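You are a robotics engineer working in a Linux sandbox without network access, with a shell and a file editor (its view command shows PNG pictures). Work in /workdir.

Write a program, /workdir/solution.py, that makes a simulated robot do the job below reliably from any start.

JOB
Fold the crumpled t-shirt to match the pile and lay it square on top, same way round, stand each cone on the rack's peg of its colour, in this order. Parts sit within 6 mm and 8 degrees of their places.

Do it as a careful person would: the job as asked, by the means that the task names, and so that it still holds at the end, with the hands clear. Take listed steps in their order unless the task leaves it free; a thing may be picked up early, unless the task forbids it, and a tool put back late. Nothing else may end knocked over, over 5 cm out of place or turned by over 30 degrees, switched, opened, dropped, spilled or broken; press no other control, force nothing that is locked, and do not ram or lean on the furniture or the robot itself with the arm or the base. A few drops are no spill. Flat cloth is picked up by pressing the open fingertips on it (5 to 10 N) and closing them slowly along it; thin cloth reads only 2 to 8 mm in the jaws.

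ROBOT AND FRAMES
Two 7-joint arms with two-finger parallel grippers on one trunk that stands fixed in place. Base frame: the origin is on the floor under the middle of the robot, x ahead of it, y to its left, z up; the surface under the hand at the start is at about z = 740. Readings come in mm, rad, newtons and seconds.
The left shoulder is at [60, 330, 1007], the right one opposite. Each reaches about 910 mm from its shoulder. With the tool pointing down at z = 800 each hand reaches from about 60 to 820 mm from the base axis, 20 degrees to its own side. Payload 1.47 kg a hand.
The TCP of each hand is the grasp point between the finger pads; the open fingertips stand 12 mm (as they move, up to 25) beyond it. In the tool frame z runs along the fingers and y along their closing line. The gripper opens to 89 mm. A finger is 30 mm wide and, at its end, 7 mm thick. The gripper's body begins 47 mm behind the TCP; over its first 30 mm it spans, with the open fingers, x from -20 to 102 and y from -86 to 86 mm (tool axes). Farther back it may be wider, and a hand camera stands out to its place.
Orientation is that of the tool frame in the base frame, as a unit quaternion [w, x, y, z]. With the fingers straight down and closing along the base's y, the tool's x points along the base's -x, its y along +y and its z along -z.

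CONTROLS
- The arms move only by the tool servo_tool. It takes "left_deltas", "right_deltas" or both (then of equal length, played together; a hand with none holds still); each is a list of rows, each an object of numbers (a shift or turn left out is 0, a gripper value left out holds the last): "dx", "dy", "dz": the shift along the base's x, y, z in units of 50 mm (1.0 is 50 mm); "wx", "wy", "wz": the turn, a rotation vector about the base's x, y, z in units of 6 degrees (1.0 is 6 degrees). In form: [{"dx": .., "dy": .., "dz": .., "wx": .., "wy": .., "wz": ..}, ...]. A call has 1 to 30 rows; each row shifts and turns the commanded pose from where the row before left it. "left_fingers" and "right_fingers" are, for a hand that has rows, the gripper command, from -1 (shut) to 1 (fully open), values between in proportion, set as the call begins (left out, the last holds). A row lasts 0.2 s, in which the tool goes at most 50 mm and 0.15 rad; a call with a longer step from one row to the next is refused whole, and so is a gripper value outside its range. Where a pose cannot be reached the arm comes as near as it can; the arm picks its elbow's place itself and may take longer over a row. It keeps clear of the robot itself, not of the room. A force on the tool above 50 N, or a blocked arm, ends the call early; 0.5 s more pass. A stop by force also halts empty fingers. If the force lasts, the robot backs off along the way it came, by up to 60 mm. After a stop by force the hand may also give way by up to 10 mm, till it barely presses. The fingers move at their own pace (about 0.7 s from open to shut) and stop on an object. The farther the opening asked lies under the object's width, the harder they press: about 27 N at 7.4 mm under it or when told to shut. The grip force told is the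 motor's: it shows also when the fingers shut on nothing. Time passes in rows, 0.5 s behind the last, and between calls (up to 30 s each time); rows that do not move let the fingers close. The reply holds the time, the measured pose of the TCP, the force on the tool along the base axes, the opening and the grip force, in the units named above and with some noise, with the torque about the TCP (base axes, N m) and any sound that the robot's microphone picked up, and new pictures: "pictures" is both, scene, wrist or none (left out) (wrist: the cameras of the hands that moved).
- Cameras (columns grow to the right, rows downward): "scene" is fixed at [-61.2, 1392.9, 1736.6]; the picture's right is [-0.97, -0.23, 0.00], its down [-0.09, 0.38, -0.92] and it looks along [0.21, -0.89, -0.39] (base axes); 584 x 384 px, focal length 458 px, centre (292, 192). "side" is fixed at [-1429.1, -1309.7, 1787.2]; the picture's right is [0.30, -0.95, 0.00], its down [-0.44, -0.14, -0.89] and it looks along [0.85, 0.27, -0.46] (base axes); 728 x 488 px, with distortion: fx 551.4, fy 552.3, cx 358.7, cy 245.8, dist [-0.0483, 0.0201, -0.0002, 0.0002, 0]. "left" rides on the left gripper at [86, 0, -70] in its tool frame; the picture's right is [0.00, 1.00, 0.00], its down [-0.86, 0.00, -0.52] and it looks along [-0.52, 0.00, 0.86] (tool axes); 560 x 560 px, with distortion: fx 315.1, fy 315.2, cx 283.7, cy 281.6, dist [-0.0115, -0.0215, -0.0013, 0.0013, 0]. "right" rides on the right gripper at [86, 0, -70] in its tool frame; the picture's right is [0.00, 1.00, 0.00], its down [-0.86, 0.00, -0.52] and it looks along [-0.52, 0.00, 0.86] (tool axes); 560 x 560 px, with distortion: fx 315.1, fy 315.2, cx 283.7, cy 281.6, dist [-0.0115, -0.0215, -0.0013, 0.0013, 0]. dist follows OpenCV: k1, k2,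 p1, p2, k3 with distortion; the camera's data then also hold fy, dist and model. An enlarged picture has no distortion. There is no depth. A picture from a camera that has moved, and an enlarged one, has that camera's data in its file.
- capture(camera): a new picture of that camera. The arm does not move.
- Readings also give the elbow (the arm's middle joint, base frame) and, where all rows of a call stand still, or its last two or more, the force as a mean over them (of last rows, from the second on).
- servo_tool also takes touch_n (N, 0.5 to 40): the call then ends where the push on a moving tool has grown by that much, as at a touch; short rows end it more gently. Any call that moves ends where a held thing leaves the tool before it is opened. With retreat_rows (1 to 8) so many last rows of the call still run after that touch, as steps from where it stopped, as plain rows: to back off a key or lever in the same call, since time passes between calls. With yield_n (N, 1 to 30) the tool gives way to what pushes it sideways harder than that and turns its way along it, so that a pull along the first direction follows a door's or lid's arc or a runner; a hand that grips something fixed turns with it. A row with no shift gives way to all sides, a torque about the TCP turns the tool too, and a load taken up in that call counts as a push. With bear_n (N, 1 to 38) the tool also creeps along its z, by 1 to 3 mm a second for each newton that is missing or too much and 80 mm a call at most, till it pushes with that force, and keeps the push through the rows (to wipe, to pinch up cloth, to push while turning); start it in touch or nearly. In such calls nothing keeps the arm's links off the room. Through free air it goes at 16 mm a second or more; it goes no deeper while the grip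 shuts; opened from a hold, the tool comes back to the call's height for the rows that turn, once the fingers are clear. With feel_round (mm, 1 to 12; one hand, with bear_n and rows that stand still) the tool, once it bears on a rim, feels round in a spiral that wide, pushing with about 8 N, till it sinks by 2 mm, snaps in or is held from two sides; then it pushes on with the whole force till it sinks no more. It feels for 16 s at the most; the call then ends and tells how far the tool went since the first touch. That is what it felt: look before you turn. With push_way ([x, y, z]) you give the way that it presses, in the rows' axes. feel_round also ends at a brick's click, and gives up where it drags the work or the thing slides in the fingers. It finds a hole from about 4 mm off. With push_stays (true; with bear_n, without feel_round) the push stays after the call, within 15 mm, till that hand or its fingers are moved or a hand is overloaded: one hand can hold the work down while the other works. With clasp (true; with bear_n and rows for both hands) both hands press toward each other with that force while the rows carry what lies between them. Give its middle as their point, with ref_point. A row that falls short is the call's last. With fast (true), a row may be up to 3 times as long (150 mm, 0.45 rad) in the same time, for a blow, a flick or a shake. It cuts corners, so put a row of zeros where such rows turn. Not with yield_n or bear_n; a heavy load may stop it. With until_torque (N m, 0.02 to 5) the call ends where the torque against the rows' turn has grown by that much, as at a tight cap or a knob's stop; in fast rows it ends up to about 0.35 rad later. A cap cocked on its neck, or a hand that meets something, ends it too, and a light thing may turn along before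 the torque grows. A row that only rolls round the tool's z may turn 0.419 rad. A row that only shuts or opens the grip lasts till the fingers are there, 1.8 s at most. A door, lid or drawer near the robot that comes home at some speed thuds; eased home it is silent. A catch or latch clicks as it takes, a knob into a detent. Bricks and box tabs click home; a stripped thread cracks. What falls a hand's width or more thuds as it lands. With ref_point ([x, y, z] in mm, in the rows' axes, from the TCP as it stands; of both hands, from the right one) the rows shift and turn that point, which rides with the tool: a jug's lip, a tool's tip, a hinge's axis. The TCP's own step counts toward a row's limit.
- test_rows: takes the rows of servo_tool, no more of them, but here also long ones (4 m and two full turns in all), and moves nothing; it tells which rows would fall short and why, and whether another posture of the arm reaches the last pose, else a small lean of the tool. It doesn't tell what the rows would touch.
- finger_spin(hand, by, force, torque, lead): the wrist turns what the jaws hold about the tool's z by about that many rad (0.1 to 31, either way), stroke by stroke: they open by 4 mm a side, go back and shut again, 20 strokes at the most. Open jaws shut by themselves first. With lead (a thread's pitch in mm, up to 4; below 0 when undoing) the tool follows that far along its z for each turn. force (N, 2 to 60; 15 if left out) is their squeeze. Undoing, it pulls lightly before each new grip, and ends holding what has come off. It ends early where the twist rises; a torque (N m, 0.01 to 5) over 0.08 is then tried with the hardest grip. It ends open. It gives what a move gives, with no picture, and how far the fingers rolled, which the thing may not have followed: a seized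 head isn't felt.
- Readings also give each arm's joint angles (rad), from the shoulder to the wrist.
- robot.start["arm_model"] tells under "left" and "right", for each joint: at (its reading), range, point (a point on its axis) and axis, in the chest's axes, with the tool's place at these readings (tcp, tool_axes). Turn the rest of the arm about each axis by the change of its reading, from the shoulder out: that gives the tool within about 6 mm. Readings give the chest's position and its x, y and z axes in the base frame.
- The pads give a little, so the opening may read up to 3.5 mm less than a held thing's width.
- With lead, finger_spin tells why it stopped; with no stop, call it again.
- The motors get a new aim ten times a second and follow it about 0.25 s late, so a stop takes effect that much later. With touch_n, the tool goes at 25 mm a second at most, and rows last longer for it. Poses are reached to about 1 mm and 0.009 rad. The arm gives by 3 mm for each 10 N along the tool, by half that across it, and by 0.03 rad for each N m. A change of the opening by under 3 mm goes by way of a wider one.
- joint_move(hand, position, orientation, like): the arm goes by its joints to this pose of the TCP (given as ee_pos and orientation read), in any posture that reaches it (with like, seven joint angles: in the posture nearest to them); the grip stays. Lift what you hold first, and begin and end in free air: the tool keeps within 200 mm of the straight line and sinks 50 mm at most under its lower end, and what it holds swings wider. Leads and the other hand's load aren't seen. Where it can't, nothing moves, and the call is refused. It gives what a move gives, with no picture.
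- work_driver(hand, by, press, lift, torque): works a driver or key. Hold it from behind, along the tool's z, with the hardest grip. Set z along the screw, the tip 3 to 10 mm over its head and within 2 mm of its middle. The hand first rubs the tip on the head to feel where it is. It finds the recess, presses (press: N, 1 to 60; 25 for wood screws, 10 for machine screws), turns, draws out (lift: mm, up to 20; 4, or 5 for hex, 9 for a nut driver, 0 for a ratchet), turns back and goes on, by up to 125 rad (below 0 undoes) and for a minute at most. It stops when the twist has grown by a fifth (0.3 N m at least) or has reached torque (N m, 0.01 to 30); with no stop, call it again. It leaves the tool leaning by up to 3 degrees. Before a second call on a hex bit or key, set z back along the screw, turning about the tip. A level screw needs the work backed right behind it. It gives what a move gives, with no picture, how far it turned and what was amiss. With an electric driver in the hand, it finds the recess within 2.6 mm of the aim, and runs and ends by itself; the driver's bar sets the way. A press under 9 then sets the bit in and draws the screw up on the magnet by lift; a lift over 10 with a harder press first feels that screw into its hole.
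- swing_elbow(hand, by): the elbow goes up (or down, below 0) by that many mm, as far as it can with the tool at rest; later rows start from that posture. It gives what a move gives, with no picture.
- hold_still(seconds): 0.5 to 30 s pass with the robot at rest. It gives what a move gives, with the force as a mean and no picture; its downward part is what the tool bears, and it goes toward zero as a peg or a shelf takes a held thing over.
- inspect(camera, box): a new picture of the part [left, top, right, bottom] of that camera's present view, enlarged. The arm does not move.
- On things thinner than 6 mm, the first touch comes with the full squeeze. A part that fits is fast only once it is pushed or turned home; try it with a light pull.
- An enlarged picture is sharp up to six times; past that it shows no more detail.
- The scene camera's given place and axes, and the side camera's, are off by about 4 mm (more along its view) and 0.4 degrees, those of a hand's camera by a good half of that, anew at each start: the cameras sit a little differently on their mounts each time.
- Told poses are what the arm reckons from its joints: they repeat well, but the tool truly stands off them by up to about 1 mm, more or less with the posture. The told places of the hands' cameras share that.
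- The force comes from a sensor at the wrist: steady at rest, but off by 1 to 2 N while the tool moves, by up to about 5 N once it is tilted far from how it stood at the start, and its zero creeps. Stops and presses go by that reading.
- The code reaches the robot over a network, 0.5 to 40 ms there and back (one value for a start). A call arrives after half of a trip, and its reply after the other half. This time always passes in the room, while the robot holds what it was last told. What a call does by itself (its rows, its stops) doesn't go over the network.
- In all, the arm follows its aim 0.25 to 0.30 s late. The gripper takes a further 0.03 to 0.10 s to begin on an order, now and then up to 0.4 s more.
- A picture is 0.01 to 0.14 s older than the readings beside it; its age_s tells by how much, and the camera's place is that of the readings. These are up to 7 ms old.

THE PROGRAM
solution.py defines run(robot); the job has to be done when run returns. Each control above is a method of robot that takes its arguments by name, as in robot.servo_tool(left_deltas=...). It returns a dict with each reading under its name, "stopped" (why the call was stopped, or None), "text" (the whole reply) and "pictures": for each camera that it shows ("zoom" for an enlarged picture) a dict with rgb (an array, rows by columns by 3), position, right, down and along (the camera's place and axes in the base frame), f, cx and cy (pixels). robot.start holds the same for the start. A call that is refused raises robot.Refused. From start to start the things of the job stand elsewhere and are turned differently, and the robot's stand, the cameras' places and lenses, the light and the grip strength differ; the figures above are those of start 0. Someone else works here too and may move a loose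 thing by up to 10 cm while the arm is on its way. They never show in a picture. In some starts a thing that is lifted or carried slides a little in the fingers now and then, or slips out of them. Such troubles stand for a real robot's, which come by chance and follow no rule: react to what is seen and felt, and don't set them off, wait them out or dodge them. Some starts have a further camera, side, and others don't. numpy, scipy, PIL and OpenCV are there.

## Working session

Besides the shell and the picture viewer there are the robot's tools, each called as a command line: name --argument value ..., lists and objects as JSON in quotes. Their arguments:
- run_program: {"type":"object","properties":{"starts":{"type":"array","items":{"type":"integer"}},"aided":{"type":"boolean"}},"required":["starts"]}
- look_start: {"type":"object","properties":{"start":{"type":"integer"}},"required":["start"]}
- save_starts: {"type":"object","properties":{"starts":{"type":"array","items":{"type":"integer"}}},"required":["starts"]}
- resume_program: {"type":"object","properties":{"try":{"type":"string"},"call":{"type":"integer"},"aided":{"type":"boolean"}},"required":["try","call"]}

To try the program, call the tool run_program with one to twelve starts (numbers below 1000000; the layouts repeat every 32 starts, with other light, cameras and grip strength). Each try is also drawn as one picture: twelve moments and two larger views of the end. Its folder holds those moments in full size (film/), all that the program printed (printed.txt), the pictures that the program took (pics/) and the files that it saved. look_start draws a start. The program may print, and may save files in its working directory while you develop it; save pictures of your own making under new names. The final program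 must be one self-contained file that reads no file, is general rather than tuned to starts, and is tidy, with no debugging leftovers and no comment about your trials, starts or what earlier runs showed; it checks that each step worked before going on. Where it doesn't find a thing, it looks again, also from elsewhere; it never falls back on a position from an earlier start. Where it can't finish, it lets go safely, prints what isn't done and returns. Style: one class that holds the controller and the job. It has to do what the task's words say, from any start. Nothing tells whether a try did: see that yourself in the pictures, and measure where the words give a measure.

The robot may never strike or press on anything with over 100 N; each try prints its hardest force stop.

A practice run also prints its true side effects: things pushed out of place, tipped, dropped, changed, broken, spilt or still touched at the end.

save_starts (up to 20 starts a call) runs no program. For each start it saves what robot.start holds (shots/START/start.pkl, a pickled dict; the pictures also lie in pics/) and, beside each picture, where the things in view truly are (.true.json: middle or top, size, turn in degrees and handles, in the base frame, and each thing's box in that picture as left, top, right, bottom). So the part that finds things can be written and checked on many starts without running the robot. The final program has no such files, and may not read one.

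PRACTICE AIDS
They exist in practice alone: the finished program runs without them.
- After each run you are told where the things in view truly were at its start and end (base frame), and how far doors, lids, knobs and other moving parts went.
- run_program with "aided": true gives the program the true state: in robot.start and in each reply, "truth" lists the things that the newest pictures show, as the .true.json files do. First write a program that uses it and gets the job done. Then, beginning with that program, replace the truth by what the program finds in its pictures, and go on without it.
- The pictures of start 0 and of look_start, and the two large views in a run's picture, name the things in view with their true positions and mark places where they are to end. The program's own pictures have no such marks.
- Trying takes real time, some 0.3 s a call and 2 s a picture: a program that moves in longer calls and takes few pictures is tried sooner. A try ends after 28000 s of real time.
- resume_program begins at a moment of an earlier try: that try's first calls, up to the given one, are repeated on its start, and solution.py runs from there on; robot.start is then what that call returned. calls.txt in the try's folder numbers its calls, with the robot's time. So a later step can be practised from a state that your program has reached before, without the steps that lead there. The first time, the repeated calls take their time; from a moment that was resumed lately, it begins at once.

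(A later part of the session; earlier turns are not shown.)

run_program --starts '[69,72,73,75,78,86,92,81,94,76,88,77]' --aided true

```text
start 69: the program ran to its end; ended at 260 s after 146 calls; force stops 0; side effects: none; picture: runs/022_start69/film.png
truly, at the start (base frame, mm): teal t-shirt middle [800.0, 443.0, 772.0], its own corners (two of the hem, then the upper outer ends) [[725.0, 469.0, 741.0], [795.0, 449.0, 741.0], [808.0, 333.0, 741.0], [778.0, 535.0, 741.0]], the middle of its top edge [869.0, 390.0, 745.0], 20% lying open; peg rack middle [648.0, -407.0, 768.0], turned -60.0 degrees; batch thread cone middle [333.0, -414.0, 785.0], turned -138.0 degrees; batch thread cone middle [376.0, -494.0, 786.0], turned 14.0 degrees; batch thread cone middle [492.0, -535.0, 782.0], turned 59.0 degrees; batch thread cone middle [427.0, -226.0, 782.0], turned -31.0 degrees; batch thread cone middle [478.0, -426.0, 788.0], turned -12.0 degrees; thread board middle [417.0, -375.0, 743.0], turned -90.0 degrees
truly, at the end (base frame, mm): teal t-shirt middle [466.0, 429.0, 824.0], its own corners (two of the hem, then the upper outer ends) [[525.0, 479.0, 828.0], [529.0, 368.0, 828.0], [478.0, 376.0, 817.0], [485.0, 439.0, 813.0]], the middle of its top edge [589.0, 432.0, 810.0], 29% lying open; peg rack middle [648.0, -407.0, 768.0], turned -60.0 degrees; batch thread cone middle [333.0, -414.0, 785.0], turned -138.0 degrees; batch thread cone middle [376.0, -494.0, 786.0], turned 14.0 degrees; batch thread cone middle [492.0, -535.0, 782.0], turned 59.0 degrees; batch thread cone middle [537.0, -269.0, 782.0], turned -32.0 degrees; batch thread cone middle [478.0, -426.0, 788.0], turned -12.0 degrees; folded teal t-shirt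 middle [481.0, 430.0, 798.0], turned -87.0 degrees; folded teal t-shirt middle [487.0, 426.0, 777.0], turned -86.0 degrees; folded teal t-shirt middle [485.0, 431.0, 756.0], turned -88.0 degrees; t-shirt board middle [485.0, 429.0, 743.0], turned -87.0 degrees; elastic spindle middle [487.0, -740.0, 768.0], turned -90.0 degrees; thread board middle [417.0, -375.0, 743.0], turned -90.0 degrees

start 72: the program ran to its end; ended at 254 s after 140 calls; force stops 0; side effects: none; picture: runs/022_start72/film.png
truly, at the start (base frame, mm): teal t-shirt middle [753.0, 407.0, 772.0], its own corners (two of the hem, then the upper outer ends) [[674.0, 396.0, 741.0], [746.0, 410.0, 741.0], [810.0, 312.0, 741.0], [693.0, 479.0, 741.0]], the middle of its top edge [838.0, 391.0, 745.0], 21% lying open; peg rack middle [670.0, -506.0, 768.0], turned -32.0 degrees; batch thread cone middle [465.0, -563.0, 782.0], turned 157.0 degrees; batch thread cone middle [392.0, -324.0, 788.0], turned -170.0 degrees; batch thread cone middle [438.0, -638.0, 782.0], turned 70.0 degrees; batch thread cone middle [527.0, -347.0, 782.0], turned -80.0 degrees; batch thread cone middle [369.0, -388.0, 788.0], turned 83.0 degrees; thread board middle [417.0, -425.0, 743.0], turned -90.0 degrees; folded teal t-shirt middle [457.0, 350.0, 798.0], turned -92.0 degrees; folded teal t-shirt middle [460.0, 342.0, 777.0], turned -91.0 degrees; folded teal t-shirt middle [461.0, 350.0, 756.0], turned -94.0 degrees; t-shirt board middle [461.0, 349.0, 743.0], turned -92.0 degrees
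truly, at the end (base frame, mm): teal t-shirt middle [448.0, 357.0, 822.0], its own corners (two of the hem, then the upper outer ends) [[530.0, 427.0, 810.0], [504.0, 302.0, 816.0], [440.0, 332.0, 823.0], [501.0, 361.0, 820.0]], the middle of its top edge [565.0, 343.0, 810.0], 29% lying open; peg rack middle [670.0, -506.0, 768.0], turned -32.0 degrees; batch thread cone middle [465.0, -563.0, 782.0], turned 157.0 degrees; batch thread cone middle [392.0, -324.0, 788.0], turned -170.0 degrees; batch thread cone middle [438.0, -638.0, 782.0], turned 70.0 degrees; batch thread cone middle [527.0, -347.0, 782.0], turned -80.0 degrees; batch thread cone middle [369.0, -388.0, 788.0], turned 83.0 degrees; folded teal t-shirt middle [457.0, 350.0, 798.0], turned -92.0 degrees; folded teal t-shirt middle [460.0, 342.0, 777.0], turned -91.0 degrees; folded teal t-shirt middle [461.0, 350.0, 756.0], turned -94.0 degrees; t-shirt board middle [461.0, 349.0, 743.0], turned -92.0 degrees; mailer left front ear middle [610.0, 85.0, 501.0], turned to -0.0 degrees (shut 90.0, open 0.0); thread board middle [417.0, -425.0, 743.0], turned -90.0 degrees; elastic spindle middle [487.0, -790.0, 768.0], turned -90.0 degrees; mailer front wall middle [609.0, -50.0, 501.0], turned to 0.0 degrees (shut 90.0, open 0.0)
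truly, parts that move: mailer left front ear turns from 90 (shut) to 0 (open) degrees: -0 at the start, -0 to -0 on the way, -0 at the end; mailer front wall turns from 90 (shut) to 0 (open) degrees: 0 at the start, 0 to 0 on the way, 0 at the end; mailer right front ear turns from 90 (shut) to 0 (open) degrees: -0 at the start, -0 to -0 on the way, -0 at the end

start 73: the program ran to its end; ended at 333 s after 192 calls; force stops 0; side effects: none; picture: runs/022_start73/film.png
truly, at the start (base frame, mm): teal t-shirt middle [648.0, 185.0, 772.0], its own corners (two of the hem, then the upper outer ends) [[569.0, 180.0, 741.0], [641.0, 188.0, 741.0], [697.0, 86.0, 741.0], [594.0, 262.0, 741.0]], the middle of its top edge [732.0, 161.0, 745.0], 20% lying open; peg rack middle [543.0, -518.0, 768.0], turned -130.0 degrees; batch thread cone middle [300.0, -502.0, 785.0], turned 106.0 degrees; batch thread cone middle [387.0, -506.0, 786.0], turned 4.0 degrees; batch thread cone middle [436.0, -683.0, 782.0], turned -24.0 degrees; batch thread cone middle [470.0, -840.0, 782.0], turned 116.0 degrees; batch thread cone middle [218.0, -605.0, 782.0], turned 12.0 degrees; folded teal t-shirt middle [369.0, 164.0, 798.0], turned -85.0 degrees; thread board middle [317.0, -625.0, 743.0], turned -90.0 degrees; folded teal t-shirt middle [376.0, 162.0, 777.0], turned -84.0 degrees; folded teal t-shirt middle [374.0, 165.0, 756.0], turned -86.0 degrees; t-shirt board middle [374.0, 163.0, 743.0], turned -85.0 degrees
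truly, at the end (base frame, mm): teal t-shirt middle [356.0, 159.0, 820.0], its own corners (two of the hem, then the upper outer ends) [[420.0, 191.0, 818.0], [432.0, 87.0, 814.0], [317.0, 59.0, 823.0], [378.0, 261.0, 774.0]], the middle of its top edge [497.0, 166.0, 808.0], 35% lying open; peg rack middle [543.0, -518.0, 768.0], turned -130.0 degrees; batch thread cone middle [304.0, -795.0, 782.0], turned 104.0 degrees; batch thread cone middle [532.0, -712.0, 782.0], turned 7.0 degrees; batch thread cone middle [436.0, -683.0, 782.0], turned -24.0 degrees; batch thread cone middle [470.0, -840.0, 782.0], turned 116.0 degrees; batch thread cone middle [218.0, -605.0, 782.0], turned 12.0 degrees; folded teal t-shirt middle [369.0, 164.0, 798.0], turned -85.0 degrees; folded teal t-shirt middle [376.0, 162.0, 777.0], turned -84.0 degrees; folded teal t-shirt middle [374.0, 165.0, 756.0], turned -86.0 degrees; t-shirt board middle [374.0, 163.0, 743.0], turned -85.0 degrees; thread board middle [317.0, -625.0, 743.0], turned -90.0 degrees; mailer front wall middle [509.0, -250.0, 501.0], turned to 0.0 degrees (shut 90.0, open 0.0)
truly, parts that move: mailer right inner wall turns from 90 (shut) to 0 (open) degrees: 0 at the start, 0 to 0 on the way, 0 at the end; mailer right outer wall turns from 90 (shut) to 0 (open) degrees: 0 at the start, 0 to 0 on the way, 0 at the end; mailer right front ear turns from 90 (shut) to 0 (open) degrees: -0 at the start, -0 to -0 on the way, -0 at the end; mailer front wall turns from 90 (shut) to 0 (open) degrees: 0 at the start, 0 to 0 on the way, 0 at the end

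start 75: the program ran to its end; ended at 308 s after 164 calls; force stops 0; side effects: none; picture: runs/022_start75/film.png
truly, at the start (base frame, mm): teal t-shirt middle [663.0, 536.0, 772.0], its own corners (two of the hem, then the upper outer ends) [[592.0, 500.0, 741.0], [655.0, 537.0, 741.0], [747.0, 465.0, 741.0], [582.0, 585.0, 741.0]], the middle of its top edge [749.0, 548.0, 745.0], 20% lying open; peg rack middle [527.0, -266.0, 768.0], turned -71.0 degrees; batch thread cone middle [343.0, -164.0, 782.0], turned -12.0 degrees; batch thread cone middle [306.0, -300.0, 788.0], turned 66.0 degrees; batch thread cone middle [264.0, -227.0, 788.0], turned -23.0 degrees; batch thread cone middle [516.0, -479.0, 782.0], turned -173.0 degrees; batch thread cone middle [442.0, -450.0, 782.0], turned 100.0 degrees; folded teal t-shirt middle [350.0, 471.0, 798.0], turned -93.0 degrees; folded teal t-shirt middle [354.0, 463.0, 777.0], turned -92.0 degrees; thread board middle [317.0, -325.0, 743.0], turned -90.0 degrees; folded teal t-shirt middle [355.0, 471.0, 756.0], turned -94.0 degrees; t-shirt board middle [355.0, 470.0, 743.0], turned -93.0 degrees
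truly, at the end (base frame, mm): teal t-shirt middle [338.0, 465.0, 822.0], its own corners (two of the hem, then the upper outer ends) [[409.0, 505.0, 815.0], [412.0, 427.0, 824.0], [338.0, 378.0, 808.0], [389.0, 524.0, 818.0]], the middle of its top edge [456.0, 454.0, 813.0], 28% lying open; peg rack middle [527.0, -266.0, 768.0], turned -71.0 degrees; batch thread cone middle [658.0, -223.0, 782.0], turned -12.0 degrees; batch thread cone middle [306.0, -300.0, 788.0], turned 66.0 degrees; batch thread cone middle [264.0, -227.0, 788.0], turned -23.0 degrees; batch thread cone middle [516.0, -479.0, 782.0], turned -173.0 degrees; batch thread cone middle [442.0, -450.0, 782.0], turned 100.0 degrees; folded teal t-shirt middle [350.0, 471.0, 798.0], turned -93.0 degrees; folded teal t-shirt middle [354.0, 463.0, 777.0], turned -92.0 degrees; folded teal t-shirt middle [355.0, 471.0, 756.0], turned -94.0 degrees; t-shirt board middle [355.0, 470.0, 743.0], turned -93.0 degrees; elastic spindle middle [387.0, -690.0, 768.0], turned -90.0 degrees; hemmed pair of shorts middle [582.0, -625.0, 771.0], its own corners (two of the hem, then the upper outer ends) [[567.0, -607.0, 741.0], [569.0, -689.0, 741.0], [633.0, -685.0, 743.0], [634.0, -564.0, 742.0]], the middle of its top edge [644.0, -623.0, 741.0], 16% lying open

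start 78: the program ran to its end; ended at 317 s after 168 calls; force stops 0; side effects: none; picture: runs/022_start78/film.png
truly, at the start (base frame, mm): teal t-shirt middle [713.0, 476.0, 772.0], its own corners (two of the hem, then the upper outer ends) [[636.0, 495.0, 741.0], [708.0, 482.0, 741.0], [732.0, 367.0, 741.0], [684.0, 566.0, 741.0]], the middle of its top edge [787.0, 430.0, 745.0], 20% lying open; peg rack middle [603.0, -389.0, 768.0], turned 113.0 degrees; batch thread cone middle [303.0, -245.0, 786.0], turned -120.0 degrees; batch thread cone middle [295.0, -506.0, 782.0], turned 18.0 degrees; batch thread cone middle [305.0, -402.0, 786.0], turned -86.0 degrees; batch thread cone middle [410.0, -534.0, 782.0], turned -93.0 degrees; batch thread cone middle [451.0, -408.0, 788.0], turned 170.0 degrees; thread board middle [380.0, -351.0, 743.0], turned -81.0 degrees; folded teal t-shirt middle [420.0, 408.0, 798.0], turned -80.0 degrees; folded teal t-shirt middle [427.0, 407.0, 777.0], turned -79.0 degrees; hemmed pair of shorts middle [632.0, -675.0, 771.0], its own corners (two of the hem, then the upper outer ends) [[617.0, -657.0, 741.0], [619.0, -739.0, 741.0], [684.0, -735.0, 743.0], [684.0, -614.0, 742.0]], the middle of its top edge [694.0, -673.0, 741.0], 16% lying open
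truly, at the end (base frame, mm): teal t-shirt middle [400.0, 403.0, 822.0], its own corners (two of the hem, then the upper outer ends) [[402.0, 521.0, 791.0], [449.0, 380.0, 819.0], [427.0, 390.0, 827.0], [439.0, 427.0, 815.0]], the middle of its top edge [529.0, 415.0, 810.0], 31% lying open; peg rack middle [603.0, -389.0, 768.0], turned 113.0 degrees; batch thread cone middle [492.0, -491.0, 782.0], turned -122.0 degrees; batch thread cone middle [295.0, -506.0, 782.0], turned 18.0 degrees; batch thread cone middle [305.0, -402.0, 786.0], turned -86.0 degrees; batch thread cone middle [410.0, -534.0, 782.0], turned -93.0 degrees; batch thread cone middle [451.0, -408.0, 788.0], turned 170.0 degrees; folded teal t-shirt middle [420.0, 408.0, 798.0], turned -80.0 degrees; folded teal t-shirt middle [427.0, 407.0, 777.0], turned -79.0 degrees; folded teal t-shirt middle [425.0, 409.0, 756.0], turned -82.0 degrees; t-shirt board middle [425.0, 407.0, 743.0], turned -80.0 degrees; elastic spindle middle [437.0, -740.0, 768.0], turned -90.0 degrees

start 86: the program ran to its end; ended at 333 s after 178 calls; force stops 0; side effects: none; picture: runs/022_start86/film.png
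truly, at the start (base frame, mm): teal t-shirt middle [745.0, 364.0, 772.0], its own corners (two of the hem, then the upper outer ends) [[666.0, 367.0, 741.0], [739.0, 368.0, 741.0], [784.0, 261.0, 741.0], [698.0, 446.0, 741.0]], the middle of its top edge [826.0, 333.0, 745.0], 20% lying open; peg rack middle [616.0, -372.0, 768.0], turned -124.0 degrees; batch thread cone middle [372.0, -322.0, 782.0], turned 53.0 degrees; batch thread cone middle [365.0, -469.0, 788.0], turned -110.0 degrees; batch thread cone middle [349.0, -401.0, 788.0], turned 60.0 degrees; batch thread cone middle [272.0, -538.0, 782.0], turned -80.0 degrees; batch thread cone middle [486.0, -660.0, 782.0], turned -104.0 degrees; thread board middle [367.0, -475.0, 743.0], turned -90.0 degrees; folded teal t-shirt middle [417.0, 324.0, 798.0], turned -104.0 degrees; elastic spindle middle [437.0, -840.0, 768.0], turned -90.0 degrees; folded teal t-shirt middle [418.0, 311.0, 777.0], turned -103.0 degrees; folded teal t-shirt middle [422.0, 323.0, 756.0], turned -105.0 degrees; t-shirt board middle [421.0, 322.0, 743.0], turned -104.0 degrees
truly, at the end (base frame, mm): teal t-shirt middle [407.0, 326.0, 821.0], its own corners (two of the hem, then the upper outer ends) [[490.0, 411.0, 826.0], [458.0, 267.0, 824.0], [397.0, 295.0, 818.0], [460.0, 303.0, 813.0]], the middle of its top edge [523.0, 300.0, 810.0], 31% lying open; peg rack middle [616.0, -372.0, 768.0], turned -124.0 degrees; batch thread cone middle [498.0, -508.0, 782.0], turned 35.0 degrees; batch thread cone middle [365.0, -469.0, 788.0], turned -110.0 degrees; batch thread cone middle [349.0, -401.0, 788.0], turned 60.0 degrees; batch thread cone middle [272.0, -538.0, 782.0], turned -80.0 degrees; batch thread cone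 middle [486.0, -660.0, 782.0], turned -104.0 degrees; folded teal t-shirt middle [417.0, 324.0, 798.0], turned -104.0 degrees; folded teal t-shirt middle [418.0, 311.0, 777.0], turned -103.0 degrees; folded teal t-shirt middle [422.0, 323.0, 756.0], turned -105.0 degrees; t-shirt board middle [421.0, 322.0, 743.0], turned -104.0 degrees; thread board middle [367.0, -475.0, 743.0], turned -90.0 degrees; elastic spindle middle [437.0, -840.0, 768.0], turned -90.0 degrees; mailer front wall middle [559.0, -100.0, 501.0], turned to 0.0 degrees (shut 90.0, open 0.0)
truly, parts that move: mailer right outer wall turns from 90 (shut) to 0 (open) degrees: 0 at the start, 0 to 0 on the way, 0 at the end; mailer right front ear turns from 90 (shut) to 0 (open) degrees: -0 at the start, -0 to -0 on the way, -0 at the end; mailer front wall turns from 90 (shut) to 0 (open) degrees: 0 at the start, 0 to 0 on the way, 0 at the end

start 92: the program ran to its end; ended at 265 s after 139 calls; force stops 0; side effects: none; picture: runs/022_start92/film.png
truly, at the start (base frame, mm): teal t-shirt middle [706.0, 592.0, 772.0], its own corners (two of the hem, then the upper outer ends) [[631.0, 568.0, 741.0], [699.0, 594.0, 741.0], [779.0, 509.0, 741.0], [634.0, 653.0, 741.0]], the middle of its top edge [793.0, 591.0, 745.0], 21% lying open; peg rack middle [607.0, -251.0, 768.0], turned -154.0 degrees; batch thread cone middle [348.0, -216.0, 788.0], turned 84.0 degrees; batch thread cone middle [262.0, -357.0, 782.0], turned -76.0 degrees; batch thread cone middle [313.0, -85.0, 782.0], turned 167.0 degrees; batch thread cone middle [476.0, -449.0, 782.0], turned -29.0 degrees; batch thread cone middle [493.0, -319.0, 764.0], turned 70.0 degrees; thread board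 middle [373.0, -286.0, 743.0], turned -93.0 degrees; folded teal t-shirt middle [426.0, 508.0, 798.0], turned -85.0 degrees; folded teal t-shirt middle [432.0, 506.0, 777.0], turned -84.0 degrees; folded teal t-shirt middle [430.0, 508.0, 756.0], turned -86.0 degrees; t-shirt board middle [430.0, 507.0, 743.0], turned -85.0 degrees
truly, at the end (base frame, mm): teal t-shirt middle [398.0, 501.0, 820.0], its own corners (two of the hem, then the upper outer ends) [[463.0, 586.0, 812.0], [462.0, 477.0, 823.0], [431.0, 462.0, 827.0], [349.0, 595.0, 823.0]], the middle of its top edge [538.0, 509.0, 810.0], 35% lying open; peg rack middle [607.0, -251.0, 768.0], turned -154.0 degrees; batch thread cone middle [348.0, -216.0, 788.0], turned 84.0 degrees; batch thread cone middle [262.0, -357.0, 782.0], turned -76.0 degrees; batch thread cone middle [321.0, -456.0, 782.0], turned 168.0 degrees; batch thread cone middle [476.0, -449.0, 782.0], turned -29.0 degrees; batch thread cone middle [493.0, -319.0, 764.0], turned 70.0 degrees; folded teal t-shirt middle [426.0, 508.0, 798.0], turned -85.0 degrees; folded teal t-shirt middle [432.0, 506.0, 777.0], turned -84.0 degrees; folded teal t-shirt middle [430.0, 508.0, 756.0], turned -86.0 degrees; t-shirt board middle [430.0, 507.0, 743.0], turned -85.0 degrees; elastic spindle middle [437.0, -640.0, 768.0], turned -90.0 degrees; stock thread cone middle [320.0, -1030.0, 1205.0], turned 90.0 degrees; stock thread cone middle [205.0, -1030.0, 1205.0], turned -170.0 degrees

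start 81: the program ran to its end; ended at 340 s after 173 calls; force stops 0; side effects: none; picture: runs/022_start81/film.png
truly, at the start (base frame, mm): teal t-shirt middle [790.0, 410.0, 772.0], its own corners (two of the hem, then the upper outer ends) [[714.0, 432.0, 741.0], [785.0, 416.0, 741.0], [803.0, 301.0, 741.0], [764.0, 501.0, 741.0]], the middle of its top edge [861.0, 361.0, 745.0], 20% lying open; peg rack middle [676.0, -446.0, 768.0], turned 102.0 degrees; batch thread cone middle [345.0, -484.0, 782.0], turned -6.0 degrees; batch thread cone middle [429.0, -502.0, 788.0], turned -69.0 degrees; batch thread cone middle [547.0, -492.0, 782.0], turned -54.0 degrees; batch thread cone middle [396.0, -268.0, 756.0], turned 175.0 degrees; batch thread cone middle [412.0, -598.0, 782.0], turned -69.0 degrees; folded teal t-shirt middle [453.0, 357.0, 798.0], turned -90.0 degrees; folded teal t-shirt middle [459.0, 351.0, 777.0], turned -89.0 degrees; thread board middle [433.0, -438.0, 743.0], turned -94.0 degrees; folded teal t-shirt middle [457.0, 357.0, 756.0], turned -92.0 degrees; t-shirt board middle [457.0, 356.0, 743.0], turned -90.0 degrees
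truly, at the end (base frame, mm): teal t-shirt middle [445.0, 366.0, 821.0], its own corners (two of the hem, then the upper outer ends) [[529.0, 458.0, 785.0], [525.0, 332.0, 822.0], [462.0, 347.0, 813.0], [452.0, 421.0, 833.0]], the middle of its top edge [565.0, 344.0, 810.0], 30% lying open; peg rack middle [676.0, -446.0, 768.0], turned 102.0 degrees; batch thread cone middle [345.0, -484.0, 782.0], turned -6.0 degrees; batch thread cone middle [429.0, -502.0, 788.0], turned -69.0 degrees; batch thread cone middle [547.0, -492.0, 782.0], turned -54.0 degrees; batch thread cone middle [532.0, -587.0, 782.0], turned 163.0 degrees; batch thread cone middle [412.0, -598.0, 782.0], turned -69.0 degrees; folded teal t-shirt middle [453.0, 357.0, 798.0], turned -90.0 degrees; folded teal t-shirt middle [459.0, 351.0, 777.0], turned -89.0 degrees; folded teal t-shirt middle [457.0, 357.0, 756.0], turned -92.0 degrees; t-shirt board middle [457.0, 356.0, 743.0], turned -90.0 degrees; thread board middle [433.0, -438.0, 743.0], turned -94.0 degrees; elastic spindle middle [487.0, -790.0, 768.0], turned -90.0 degrees; mailer front wall middle [609.0, -50.0, 501.0], turned to 0.0 degrees (shut 90.0, open 0.0)
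truly, parts that move: mailer front wall turns from 90 (shut) to 0 (open) degrees: 0 at the start, 0 to 0 on the way, 0 at the end

start 94: the program ran to its end; ended at 326 s after 156 calls; force stops 0; side effects: none; picture: runs/022_start94/film.png
truly, at the start (base frame, mm): teal t-shirt middle [646.0, 654.0, 772.0], its own corners (two of the hem, then the upper outer ends) [[567.0, 653.0, 741.0], [640.0, 658.0, 741.0], [691.0, 554.0, 741.0], [595.0, 734.0, 741.0]], the middle of its top edge [729.0, 628.0, 745.0], 21% lying open; peg rack middle [554.0, -91.0, 768.0], turned 67.0 degrees; batch thread cone middle [284.0, -105.0, 786.0], turned 166.0 degrees; batch thread cone middle [414.0, -353.0, 782.0], turned -165.0 degrees; batch thread cone middle [324.0, -382.0, 782.0], turned 16.0 degrees; batch thread cone middle [284.0, -223.0, 788.0], turned 174.0 degrees; batch thread cone middle [221.0, -124.0, 782.0], turned 85.0 degrees; thread board middle [317.0, -225.0, 743.0], turned -90.0 degrees; folded teal t-shirt middle [378.0, 578.0, 798.0], turned -85.0 degrees; folded teal t-shirt middle [385.0, 576.0, 777.0], turned -84.0 degrees; folded teal t-shirt middle [383.0, 579.0, 756.0], turned -86.0 degrees; t-shirt board middle [383.0, 577.0, 743.0], turned -85.0 degrees
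truly, at the end (base frame, mm): teal t-shirt middle [359.0, 574.0, 827.0], its own corners (two of the hem, then the upper outer ends) [[423.0, 631.0, 816.0], [417.0, 546.0, 810.0], [371.0, 563.0, 813.0], [369.0, 617.0, 825.0]], the middle of its top edge [482.0, 585.0, 810.0], 28% lying open; peg rack middle [554.0, -91.0, 768.0], turned 67.0 degrees; batch thread cone middle [284.0, -105.0, 786.0], turned 166.0 degrees; batch thread cone middle [414.0, -353.0, 782.0], turned -165.0 degrees; batch thread cone middle [324.0, -382.0, 782.0], turned 16.0 degrees; batch thread cone middle [284.0, -223.0, 788.0], turned 174.0 degrees; batch thread cone middle [221.0, -124.0, 782.0], turned 85.0 degrees; folded teal t-shirt middle [378.0, 578.0, 798.0], turned -85.0 degrees; folded teal t-shirt middle [385.0, 576.0, 777.0], turned -84.0 degrees; folded teal t-shirt middle [383.0, 579.0, 756.0], turned -86.0 degrees; t-shirt board middle [383.0, 577.0, 743.0], turned -85.0 degrees; elastic spindle middle [387.0, -590.0, 768.0], turned -90.0 degrees; stock thread cone middle [270.0, -980.0, 1205.0], turned 90.0 degrees; hemmed pair of shorts middle [581.0, -525.0, 771.0], its own corners (two of the hem, then the upper outer ends) [[567.0, -507.0, 741.0], [569.0, -589.0, 741.0], [633.0, -585.0, 743.0], [634.0, -464.0, 742.0]], the middle of its top edge [644.0, -523.0, 741.0], 16% lying open

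start 76: the program ran to its end; ended at 315 s after 166 calls; force stops 0; side effects: none; picture: runs/022_start76/film.png
truly, at the start (base frame, mm): teal t-shirt middle [725.0, 581.0, 772.0], its own corners (two of the hem, then the upper outer ends) [[650.0, 554.0, 741.0], [718.0, 583.0, 741.0], [800.0, 500.0, 741.0], [651.0, 639.0, 741.0]], the middle of its top edge [812.0, 583.0, 745.0], 21% lying open; peg rack middle [589.0, -339.0, 768.0], turned -1.0 degrees; batch thread cone middle [261.0, -397.0, 782.0], turned -94.0 degrees; batch thread cone middle [323.0, -418.0, 782.0], turned 9.0 degrees; batch thread cone middle [489.0, -499.0, 782.0], turned 85.0 degrees; batch thread cone middle [406.0, -198.0, 788.0], turned -135.0 degrees; batch thread cone middle [578.0, -115.0, 782.0], turned -26.0 degrees; thread board middle [367.0, -275.0, 743.0], turned -90.0 degrees
truly, at the end (base frame, mm): teal t-shirt middle [407.0, 486.0, 824.0], its own corners (two of the hem, then the upper outer ends) [[482.0, 533.0, 812.0], [463.0, 416.0, 825.0], [413.0, 447.0, 829.0], [406.0, 537.0, 825.0]], the middle of its top edge [520.0, 480.0, 810.0], 27% lying open; peg rack middle [589.0, -339.0, 768.0], turned -1.0 degrees; batch thread cone middle [261.0, -397.0, 782.0], turned -94.0 degrees; batch thread cone middle [323.0, -418.0, 782.0], turned 9.0 degrees; batch thread cone middle [489.0, -499.0, 782.0], turned 85.0 degrees; batch thread cone middle [406.0, -198.0, 788.0], turned -135.0 degrees; batch thread cone middle [685.0, -208.0, 782.0], turned -27.0 degrees; folded teal t-shirt middle [430.0, 486.0, 798.0], turned -94.0 degrees; folded teal t-shirt middle [433.0, 476.0, 777.0], turned -93.0 degrees; folded teal t-shirt middle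 [435.0, 486.0, 756.0], turned -95.0 degrees; t-shirt board middle [434.0, 484.0, 743.0], turned -94.0 degrees; elastic spindle middle [437.0, -640.0, 768.0], turned -90.0 degrees; stock thread cone middle [320.0, -1030.0, 1205.0], turned 90.0 degrees; stock thread cone middle [205.0, -1030.0, 1205.0], turned -170.0 degrees

start 88: the program ran to its end; ended at 265 s after 144 calls; force stops 0; side effects: none; picture: runs/022_start88/film.png
truly, at the start (base frame, mm): teal t-shirt middle [825.0, 309.0, 772.0], its own corners (two of the hem, then the upper outer ends) [[749.0, 332.0, 741.0], [820.0, 314.0, 741.0], [837.0, 199.0, 741.0], [801.0, 400.0, 741.0]], the middle of its top edge [896.0, 258.0, 745.0], 21% lying open; peg rack middle [721.0, -456.0, 768.0], turned -33.0 degrees; batch thread cone middle [366.0, -528.0, 782.0], turned -22.0 degrees; batch thread cone middle [490.0, -534.0, 788.0], turned 26.0 degrees; batch thread cone middle [511.0, -440.0, 788.0], turned -46.0 degrees; batch thread cone middle [589.0, -720.0, 782.0], turned 75.0 degrees; batch thread cone middle [446.0, -362.0, 782.0], turned 117.0 degrees; thread board middle [467.0, -525.0, 743.0], turned -90.0 degrees; folded teal t-shirt middle [494.0, 257.0, 798.0], turned -89.0 degrees; folded teal t-shirt middle [500.0, 252.0, 777.0], turned -87.0 degrees; folded teal t-shirt middle [499.0, 258.0, 756.0], turned -90.0 degrees; t-shirt board middle [498.0, 256.0, 743.0], turned -89.0 degrees
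truly, at the end (base frame, mm): teal t-shirt middle [484.0, 258.0, 823.0], its own corners (two of the hem, then the upper outer ends) [[565.0, 288.0, 818.0], [561.0, 229.0, 817.0], [492.0, 175.0, 822.0], [497.0, 355.0, 800.0]], the middle of its top edge [598.0, 261.0, 810.0], 31% lying open; peg rack middle [721.0, -456.0, 768.0], turned -33.0 degrees; batch thread cone middle [366.0, -528.0, 782.0], turned -22.0 degrees; batch thread cone middle [490.0, -534.0, 788.0], turned 26.0 degrees; batch thread cone middle [511.0, -440.0, 788.0], turned -46.0 degrees; batch thread cone middle [589.0, -720.0, 782.0], turned 75.0 degrees; batch thread cone middle [595.0, -539.0, 782.0], turned 117.0 degrees; folded teal t-shirt middle [494.0, 257.0, 798.0], turned -89.0 degrees; folded teal t-shirt middle [500.0, 252.0, 777.0], turned -87.0 degrees; folded teal t-shirt middle [499.0, 258.0, 756.0], turned -90.0 degrees; t-shirt board middle [498.0, 256.0, 743.0], turned -89.0 degrees; thread board middle [467.0, -525.0, 743.0], turned -90.0 degrees

start 77: the program ran to its end; ended at 415 s after 221 calls; force stops 0; side effects: none; picture: runs/022_start77/film.png
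truly, at the start (base frame, mm): teal t-shirt middle [691.0, 151.0, 772.0], its own corners (two of the hem, then the upper outer ends) [[613.0, 136.0, 741.0], [683.0, 154.0, 741.0], [753.0, 60.0, 741.0], [626.0, 220.0, 741.0]], the middle of its top edge [777.0, 140.0, 745.0], 21% lying open; peg rack middle [598.0, -675.0, 768.0], turned 176.0 degrees; batch thread cone middle [448.0, -535.0, 786.0], turned 112.0 degrees; batch thread cone middle [371.0, -838.0, 782.0], turned -173.0 degrees; batch thread cone middle [350.0, -487.0, 756.0], turned 7.0 degrees; batch thread cone middle [565.0, -524.0, 782.0], turned 112.0 degrees; batch thread cone middle [522.0, -853.0, 782.0], turned 33.0 degrees; folded teal t-shirt middle [417.0, 111.0, 798.0], turned -83.0 degrees; thread board middle [382.0, -655.0, 743.0], turned -90.0 degrees; folded teal t-shirt middle [424.0, 110.0, 777.0], turned -82.0 degrees; folded teal t-shirt middle [422.0, 112.0, 756.0], turned -84.0 degrees; t-shirt board middle [422.0, 110.0, 743.0], turned -83.0 degrees
truly, at the end (base frame, mm): teal t-shirt middle [413.0, 111.0, 820.0], its own corners (two of the hem, then the upper outer ends) [[450.0, 243.0, 774.0], [491.0, 44.0, 810.0], [442.0, 104.0, 820.0], [386.0, 228.0, 821.0]], the middle of its top edge [545.0, 123.0, 798.0], 34% lying open; peg rack middle [598.0, -675.0, 768.0], turned 176.0 degrees; batch thread cone middle [314.0, -914.0, 782.0], turned 111.0 degrees; batch thread cone middle [371.0, -838.0, 782.0], turned -173.0 degrees; batch thread cone middle [450.0, -812.0, 782.0], turned -96.0 degrees; batch thread cone middle [508.0, -783.0, 782.0], turned 163.0 degrees; batch thread cone middle [522.0, -853.0, 782.0], turned 33.0 degrees; folded teal t-shirt middle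 [417.0, 111.0, 798.0], turned -83.0 degrees; folded teal t-shirt middle [424.0, 110.0, 777.0], turned -82.0 degrees; folded teal t-shirt middle [422.0, 112.0, 756.0], turned -84.0 degrees; t-shirt board middle [422.0, 110.0, 743.0], turned -83.0 degrees; thread board middle [382.0, -655.0, 743.0], turned -90.0 degrees
```

```bash
cd /workdir && cat dev/grid.py && for s in 69 72 73 75 78 86 92 81 94 76 88 77; do echo "--- $s"; grep -E "^(variant|== TROUBLE|pack|strip|== i_side|== l_side|frame)" runs/022_start$s/log.txt | cut -c1-260; done
```

```text
import sys,cv2,numpy as np,glob,os
# grid.py RUNPREFIX size name... : one row per start (T=1 env: one column per start)
runs=sorted(sum([glob.glob('/workdir/runs/'+p+'*') for p in sys.argv[1].split(',')],[]),key=lambda r:(r.split('/')[-1][:3],len(r),r)); size=int(sys.argv[2]); rows=[]
for run in runs:
    ims=[]
    for n in sys.argv[3:]:
        fs=sorted(glob.glob(f'{run}/pics/{n}.png')+glob.glob(f'{run}/{n}.png')+glob.glob(f'{run}/{n}.jpg'))
        for f in fs or [None]:
            o=np.zeros((size,size,3),np.uint8)
            if f:
                im=cv2.imread(f); s=size/max(im.shape[:2]); im=cv2.resize(im,None,fx=s,fy=s,interpolation=cv2.INTER_AREA if s<1 else cv2.INTER_CUBIC)
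                o[:im.shape[0],:im.shape[1]]=im[:size,:size]; cv2.putText(o,run.split('start')[-1]+' '+os.path.basename(f)[:-4],(3,14),0,0.5,(0,255,255),1)
            ims.append(o)
    rows.append(ims)
n=max(map(len,rows)); rows=[r+[np.zeros((size,size,3),np.uint8)]*(n-len(r)) for r in rows]
if os.environ.get('C'):
    c=int(os.environ['C']); f=sum(rows,[]); f+=[np.zeros((size,size,3),np.uint8)]*(-len(f)%c); rows=[f[i:i+c] for i in range(0,len(f),c)]
elif os.environ.get('T'): rows=list(zip(*rows))
out=np.vstack([np.hstack(r) for r in rows]); cv2.imwrite('/workdir/dev/v.jpg',out,[1,90]); print(out.shape)
--- 69
variant 0 {'CHEST_FOLD': 88.0, 'SKEW': 0.1, 'HEM_FOLD': 94.0, 'SIDE_RELEASE': 16.0, 'SIDE_STROKE': 18.0, 'CROSS_LEAN': 0.25}
frame (array([325.6992859 ,  68.55207099]), array([0.99994012, 0.01094302])) ends [array([115., 171.]), array([123., 172.])]
strip [[-68.0, -71.0, -72.0, -73.0, -73.0, -75.0, -69.0, -63.0], [95.0, 92.0, 90.0, 90.0, 85.0, 83.0, 84.0, 105.0]]
pack 432.3267096217887 (array([683.0635653 ,  89.75650296]), array([0.99977469, 0.0212266 ])) [229.94925057 175.67217912]
== i_side 845.0
--- 72
variant 1 {'CHEST_FOLD': 88.0, 'SKEW': 0.25, 'HEM_FOLD': 100.0, 'SIDE_RELEASE': 16.0, 'SIDE_STROKE': 18.0, 'CROSS_LEAN': 0.25}
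frame (array([336.19818925, -10.14309895]), array([0.99993749, 0.01118142])) ends [array([140., 183.]), array([125., 185.])]
strip [[-62.0, -69.0, -73.0, -77.0, -81.0, -81.0, -80.0, -75.0], [111.0, 105.0, 96.0, 89.0, 81.0, 74.0, 86.0, 100.0]]
pack 428.21515249294976 (array([696.19938511,  -2.97909732]), array([0.99978219, 0.02087055])) [226.45624804 183.63092995]
== i_side 848.0
== l_side 844.0
--- 73
variant 2 {'CHEST_FOLD': 95.0, 'SKEW': 0.1, 'HEM_FOLD': 97.0, 'SIDE_RELEASE': 16.0, 'SIDE_STROKE': 18.0, 'CROSS_LEAN': 0.0}
frame (array([ 280.02307197, -190.94447447]), array([ 0.99997761, -0.00669164])) ends [array([129., 153.]), array([142., 168.])]
strip [[-105.0, -99.0, -100.0, -102.0, -98.0, -87.0, -83.0, -79.0], [106.0, 106.0, 101.0, 103.0, 105.0, 106.0, 103.0, 89.0]]
pack 440.17808495475305 (array([ 636.09678143, -181.3926163 ]), array([0.9973426 , 0.07285419])) [208.57484397 223.73136617]
== i_side 848.0
--- 75
variant 3 {'CHEST_FOLD': 95.0, 'SKEW': 0.25, 'HEM_FOLD': 94.0, 'SIDE_RELEASE': 34.0, 'SIDE_STROKE': 18.0, 'CROSS_LEAN': 0.25}
frame (array([258.05770575, 124.74335379]), array([ 0.99994297, -0.01067977])) ends [array([127., 172.]), array([111., 164.])]
strip [[-82.0, -82.0, -76.0, -73.0, -68.0, -63.0, -51.0, -42.0], [92.0, 91.0, 88.0, 87.0, 89.0, 88.0, 86.0, 82.0]]
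pack 432.96996336681974 (array([609.48620814, 138.09952659]), array([0.999762  , 0.02181611])) [217.10386008 172.69617299]
== i_side 852.0
== l_side 846.0
--- 78
variant 4 {'CHEST_FOLD': 88.0, 'SKEW': 0.1, 'HEM_FOLD': 100.0, 'SIDE_RELEASE': 34.0, 'SIDE_STROKE': 8.0, 'CROSS_LEAN': 0.25}
frame (array([282.12525957,  37.58782082]), array([0.99990267, 0.01395205])) ends [array([138., 169.]), array([123., 181.])]
strip [[-75.0, -81.0, -81.0, -81.0, -81.0, -80.0, -80.0, -77.0], [93.0, 90.0, 87.0, 86.0, 86.0, 85.0, 87.0, 100.0]]
pack 432.72236847209734 (array([659.40014527,  51.65164128]), array([0.9999759 , 0.00694324])) [234.67034568 174.57348102]
== i_side 844.0
--- 86
variant 5 {'CHEST_FOLD': 88.0, 'SKEW': 0.25, 'HEM_FOLD': 97.0, 'SIDE_RELEASE': 34.0, 'SIDE_STROKE': 8.0, 'CROSS_LEAN': 0.0}
frame (array([304.5399949 , -46.09614325]), array([ 0.99989505, -0.01448735])) ends [array([150., 186.]), array([123., 204.])]
strip [[-87.0, -87.0, -88.0, -87.0, -86.0, -87.0, -84.0, -77.0], [114.0, 104.0, 99.0, 94.0, 89.0, 84.0, 82.0, 94.0]]
pack 435.77368006440804 (array([672.42428764, -47.12554925]), array([ 0.99282348, -0.11958902])) [233.64853271 192.82055232]
== i_side 844.0
== l_side 845.0
--- 92
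variant 6 {'CHEST_FOLD': 95.0, 'SKEW': 0.1, 'HEM_FOLD': 94.0, 'SIDE_RELEASE': 16.0, 'SIDE_STROKE': 8.0, 'CROSS_LEAN': 0.25}
frame (array([295.37906421, 161.97528485]), array([ 0.99935533, -0.03590148])) ends [array([157., 167.]), array([118., 179.])]
strip [[-97.0, -100.0, -97.0, -97.0, -95.0, -95.0, -93.0, -87.0], [102.0, 97.0, 84.0, 95.0, 98.0, 95.0, 91.0, 87.0]]
pack 438.4712518374898 (array([662.41408796, 150.12666843]), array([ 0.99882507, -0.04846114])) [239.32336341 197.20739326]
== i_side 851.0
--- 81
variant 7 {'CHEST_FOLD': 95.0, 'SKEW': 0.25, 'HEM_FOLD': 100.0, 'SIDE_RELEASE': 16.0, 'SIDE_STROKE': 8.0, 'CROSS_LEAN': 0.25}
frame (array([333.52493661,   5.27056226]), array([0.99999781, 0.00209164])) ends [array([152., 191.]), array([117., 175.])]
strip [[-83.0, -93.0, -97.0, -99.0, -98.0, -96.0, -92.0, -82.0], [104.0, 99.0, 91.0, 84.0, 77.0, 71.0, 79.0, 91.0]]
pack 432.61430178291454 (array([682.40783507,  -1.43255475]), array([0.99353909, 0.11349045])) [207.25938186 191.22628266]
== i_side 854.0
== l_side 853.0
--- 94
variant 8 {'CHEST_FOLD': 88.0, 'SKEW': 0.1, 'HEM_FOLD': 97.0, 'SIDE_RELEASE': 16.0, 'SIDE_STROKE': 30.0, 'CROSS_LEAN': 0.0}
frame (array([266.0982863 , 218.21193781]), array([0.99981154, 0.0194136 ])) ends [array([158., 173.]), array([141., 185.])]
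strip [[-83.0, -83.0, -84.0, -84.0, -84.0, -78.0, -69.0, -52.0], [88.0, 89.0, 84.0, 84.0, 82.0, 77.0, 89.0, 105.0]]
pack 430.99319855677146 (array([637.91449153, 245.42354878]), array([0.99538486, 0.09596343])) [237.2333658  175.56871123]
== i_side 852.0
--- 76
variant 9 {'CHEST_FOLD': 88.0, 'SKEW': 0.25, 'HEM_FOLD': 94.0, 'SIDE_RELEASE': 34.0, 'SIDE_STROKE': 30.0, 'CROSS_LEAN': 0.25}
frame (array([283.58322914, 133.27324799]), array([ 0.99999186, -0.00403517])) ends [array([141., 180.]), array([137., 191.])]
strip [[-90.0, -92.0, -88.0, -84.0, -79.0, -70.0, -52.0, -60.0], [92.0, 90.0, 83.0, 78.0, 75.0, 71.0, 97.0, 112.0]]
pack 431.2764471234726 (array([647.88653611, 155.94389308]), array([0.97062361, 0.24060301])) [218.90364236 174.83145131]
== i_side 853.0
== l_side 848.0
--- 88
variant 10 {'CHEST_FOLD': 95.0, 'SKEW': 0.1, 'HEM_FOLD': 100.0, 'SIDE_RELEASE': 34.0, 'SIDE_STROKE': 30.0, 'CROSS_LEAN': 0.25}
frame (array([393.39296883, -91.85421459]), array([0.99995799, 0.00916562])) ends [array([128., 165.]), array([127., 183.])]
strip [[-92.0, -95.0, -93.0, -92.0, -89.0, -84.0, -77.0, -63.0], [101.0, 98.0, 91.0, 89.0, 88.0, 83.0, 81.0, 79.0]]
pack 422.5539758483057 (array([743.84865237, -82.60555447]), array([0.99880722, 0.04882773])) [221.07967979 194.64256603]
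== i_side 846.0
--- 77
variant 11 {'CHEST_FOLD': 95.0, 'SKEW': 0.25, 'HEM_FOLD': 97.0, 'SIDE_RELEASE': 34.0, 'SIDE_STROKE': 30.0, 'CROSS_LEAN': 0.0}
frame (array([ 294.53673514, -238.58009882]), array([ 0.99923388, -0.03913644])) ends [array([134., 174.]), array([123., 181.])]
strip [[-105.0, -93.0, -91.0, -95.0, -91.0, -86.0, -81.0, -73.0], [115.0, 106.0, 94.0, 83.0, 82.0, 92.0, 104.0, 94.0]]
pack 436.66508793891575 (array([ 633.7188568 , -235.90488799]), array([0.99773855, 0.06721452])) [204.24055256 220.42566716]
== i_side 852.0
== l_side 851.0
```

```bash
cd /workdir && cat > /tmp/g.sh <<'EOF'
python3 - "$@" <<'PY'
import sys,cv2,numpy as np,glob,os
run=sys.argv[1]; size=int(sys.argv[2]); starts=sys.argv[3].split(','); names=sys.argv[4:]
rows=[]
for s in starts:
    ims=[]
    for n in names:
        fs=sorted(glob.glob(f'/workdir/runs/{run}_start{s}/{n}.png'))
        o=np.zeros((size,size,3),np.uint8)
        if fs:
            im=cv2.imread(fs[-1]); k=size/max(im.shape[:2]); im=cv2.resize(im,None,fx=k,fy=k,interpolation=cv2.INTER_AREA if k<1 else cv2.INTER_CUBIC)
            o[:im.shape[0],:im.shape[1]]=im[:size,:size]; cv2.putText(o,s+' '+os.path.basename(fs[-1])[:-4],(3,14),0,0.5,(0,255,255),1)
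        ims.append(o)
    rows.append(np.hstack(ims))
cv2.imwrite('/workdir/dev/v.jpg',np.vstack(rows),[1,90])
PY
EOF
cp /tmp/g.sh dev/g.sh; bash dev/g.sh 022 300 69,72,73,75,78,86 d_lay2 e_half f_sides g_pack h_pile i_side
```

```text
(no output)
```

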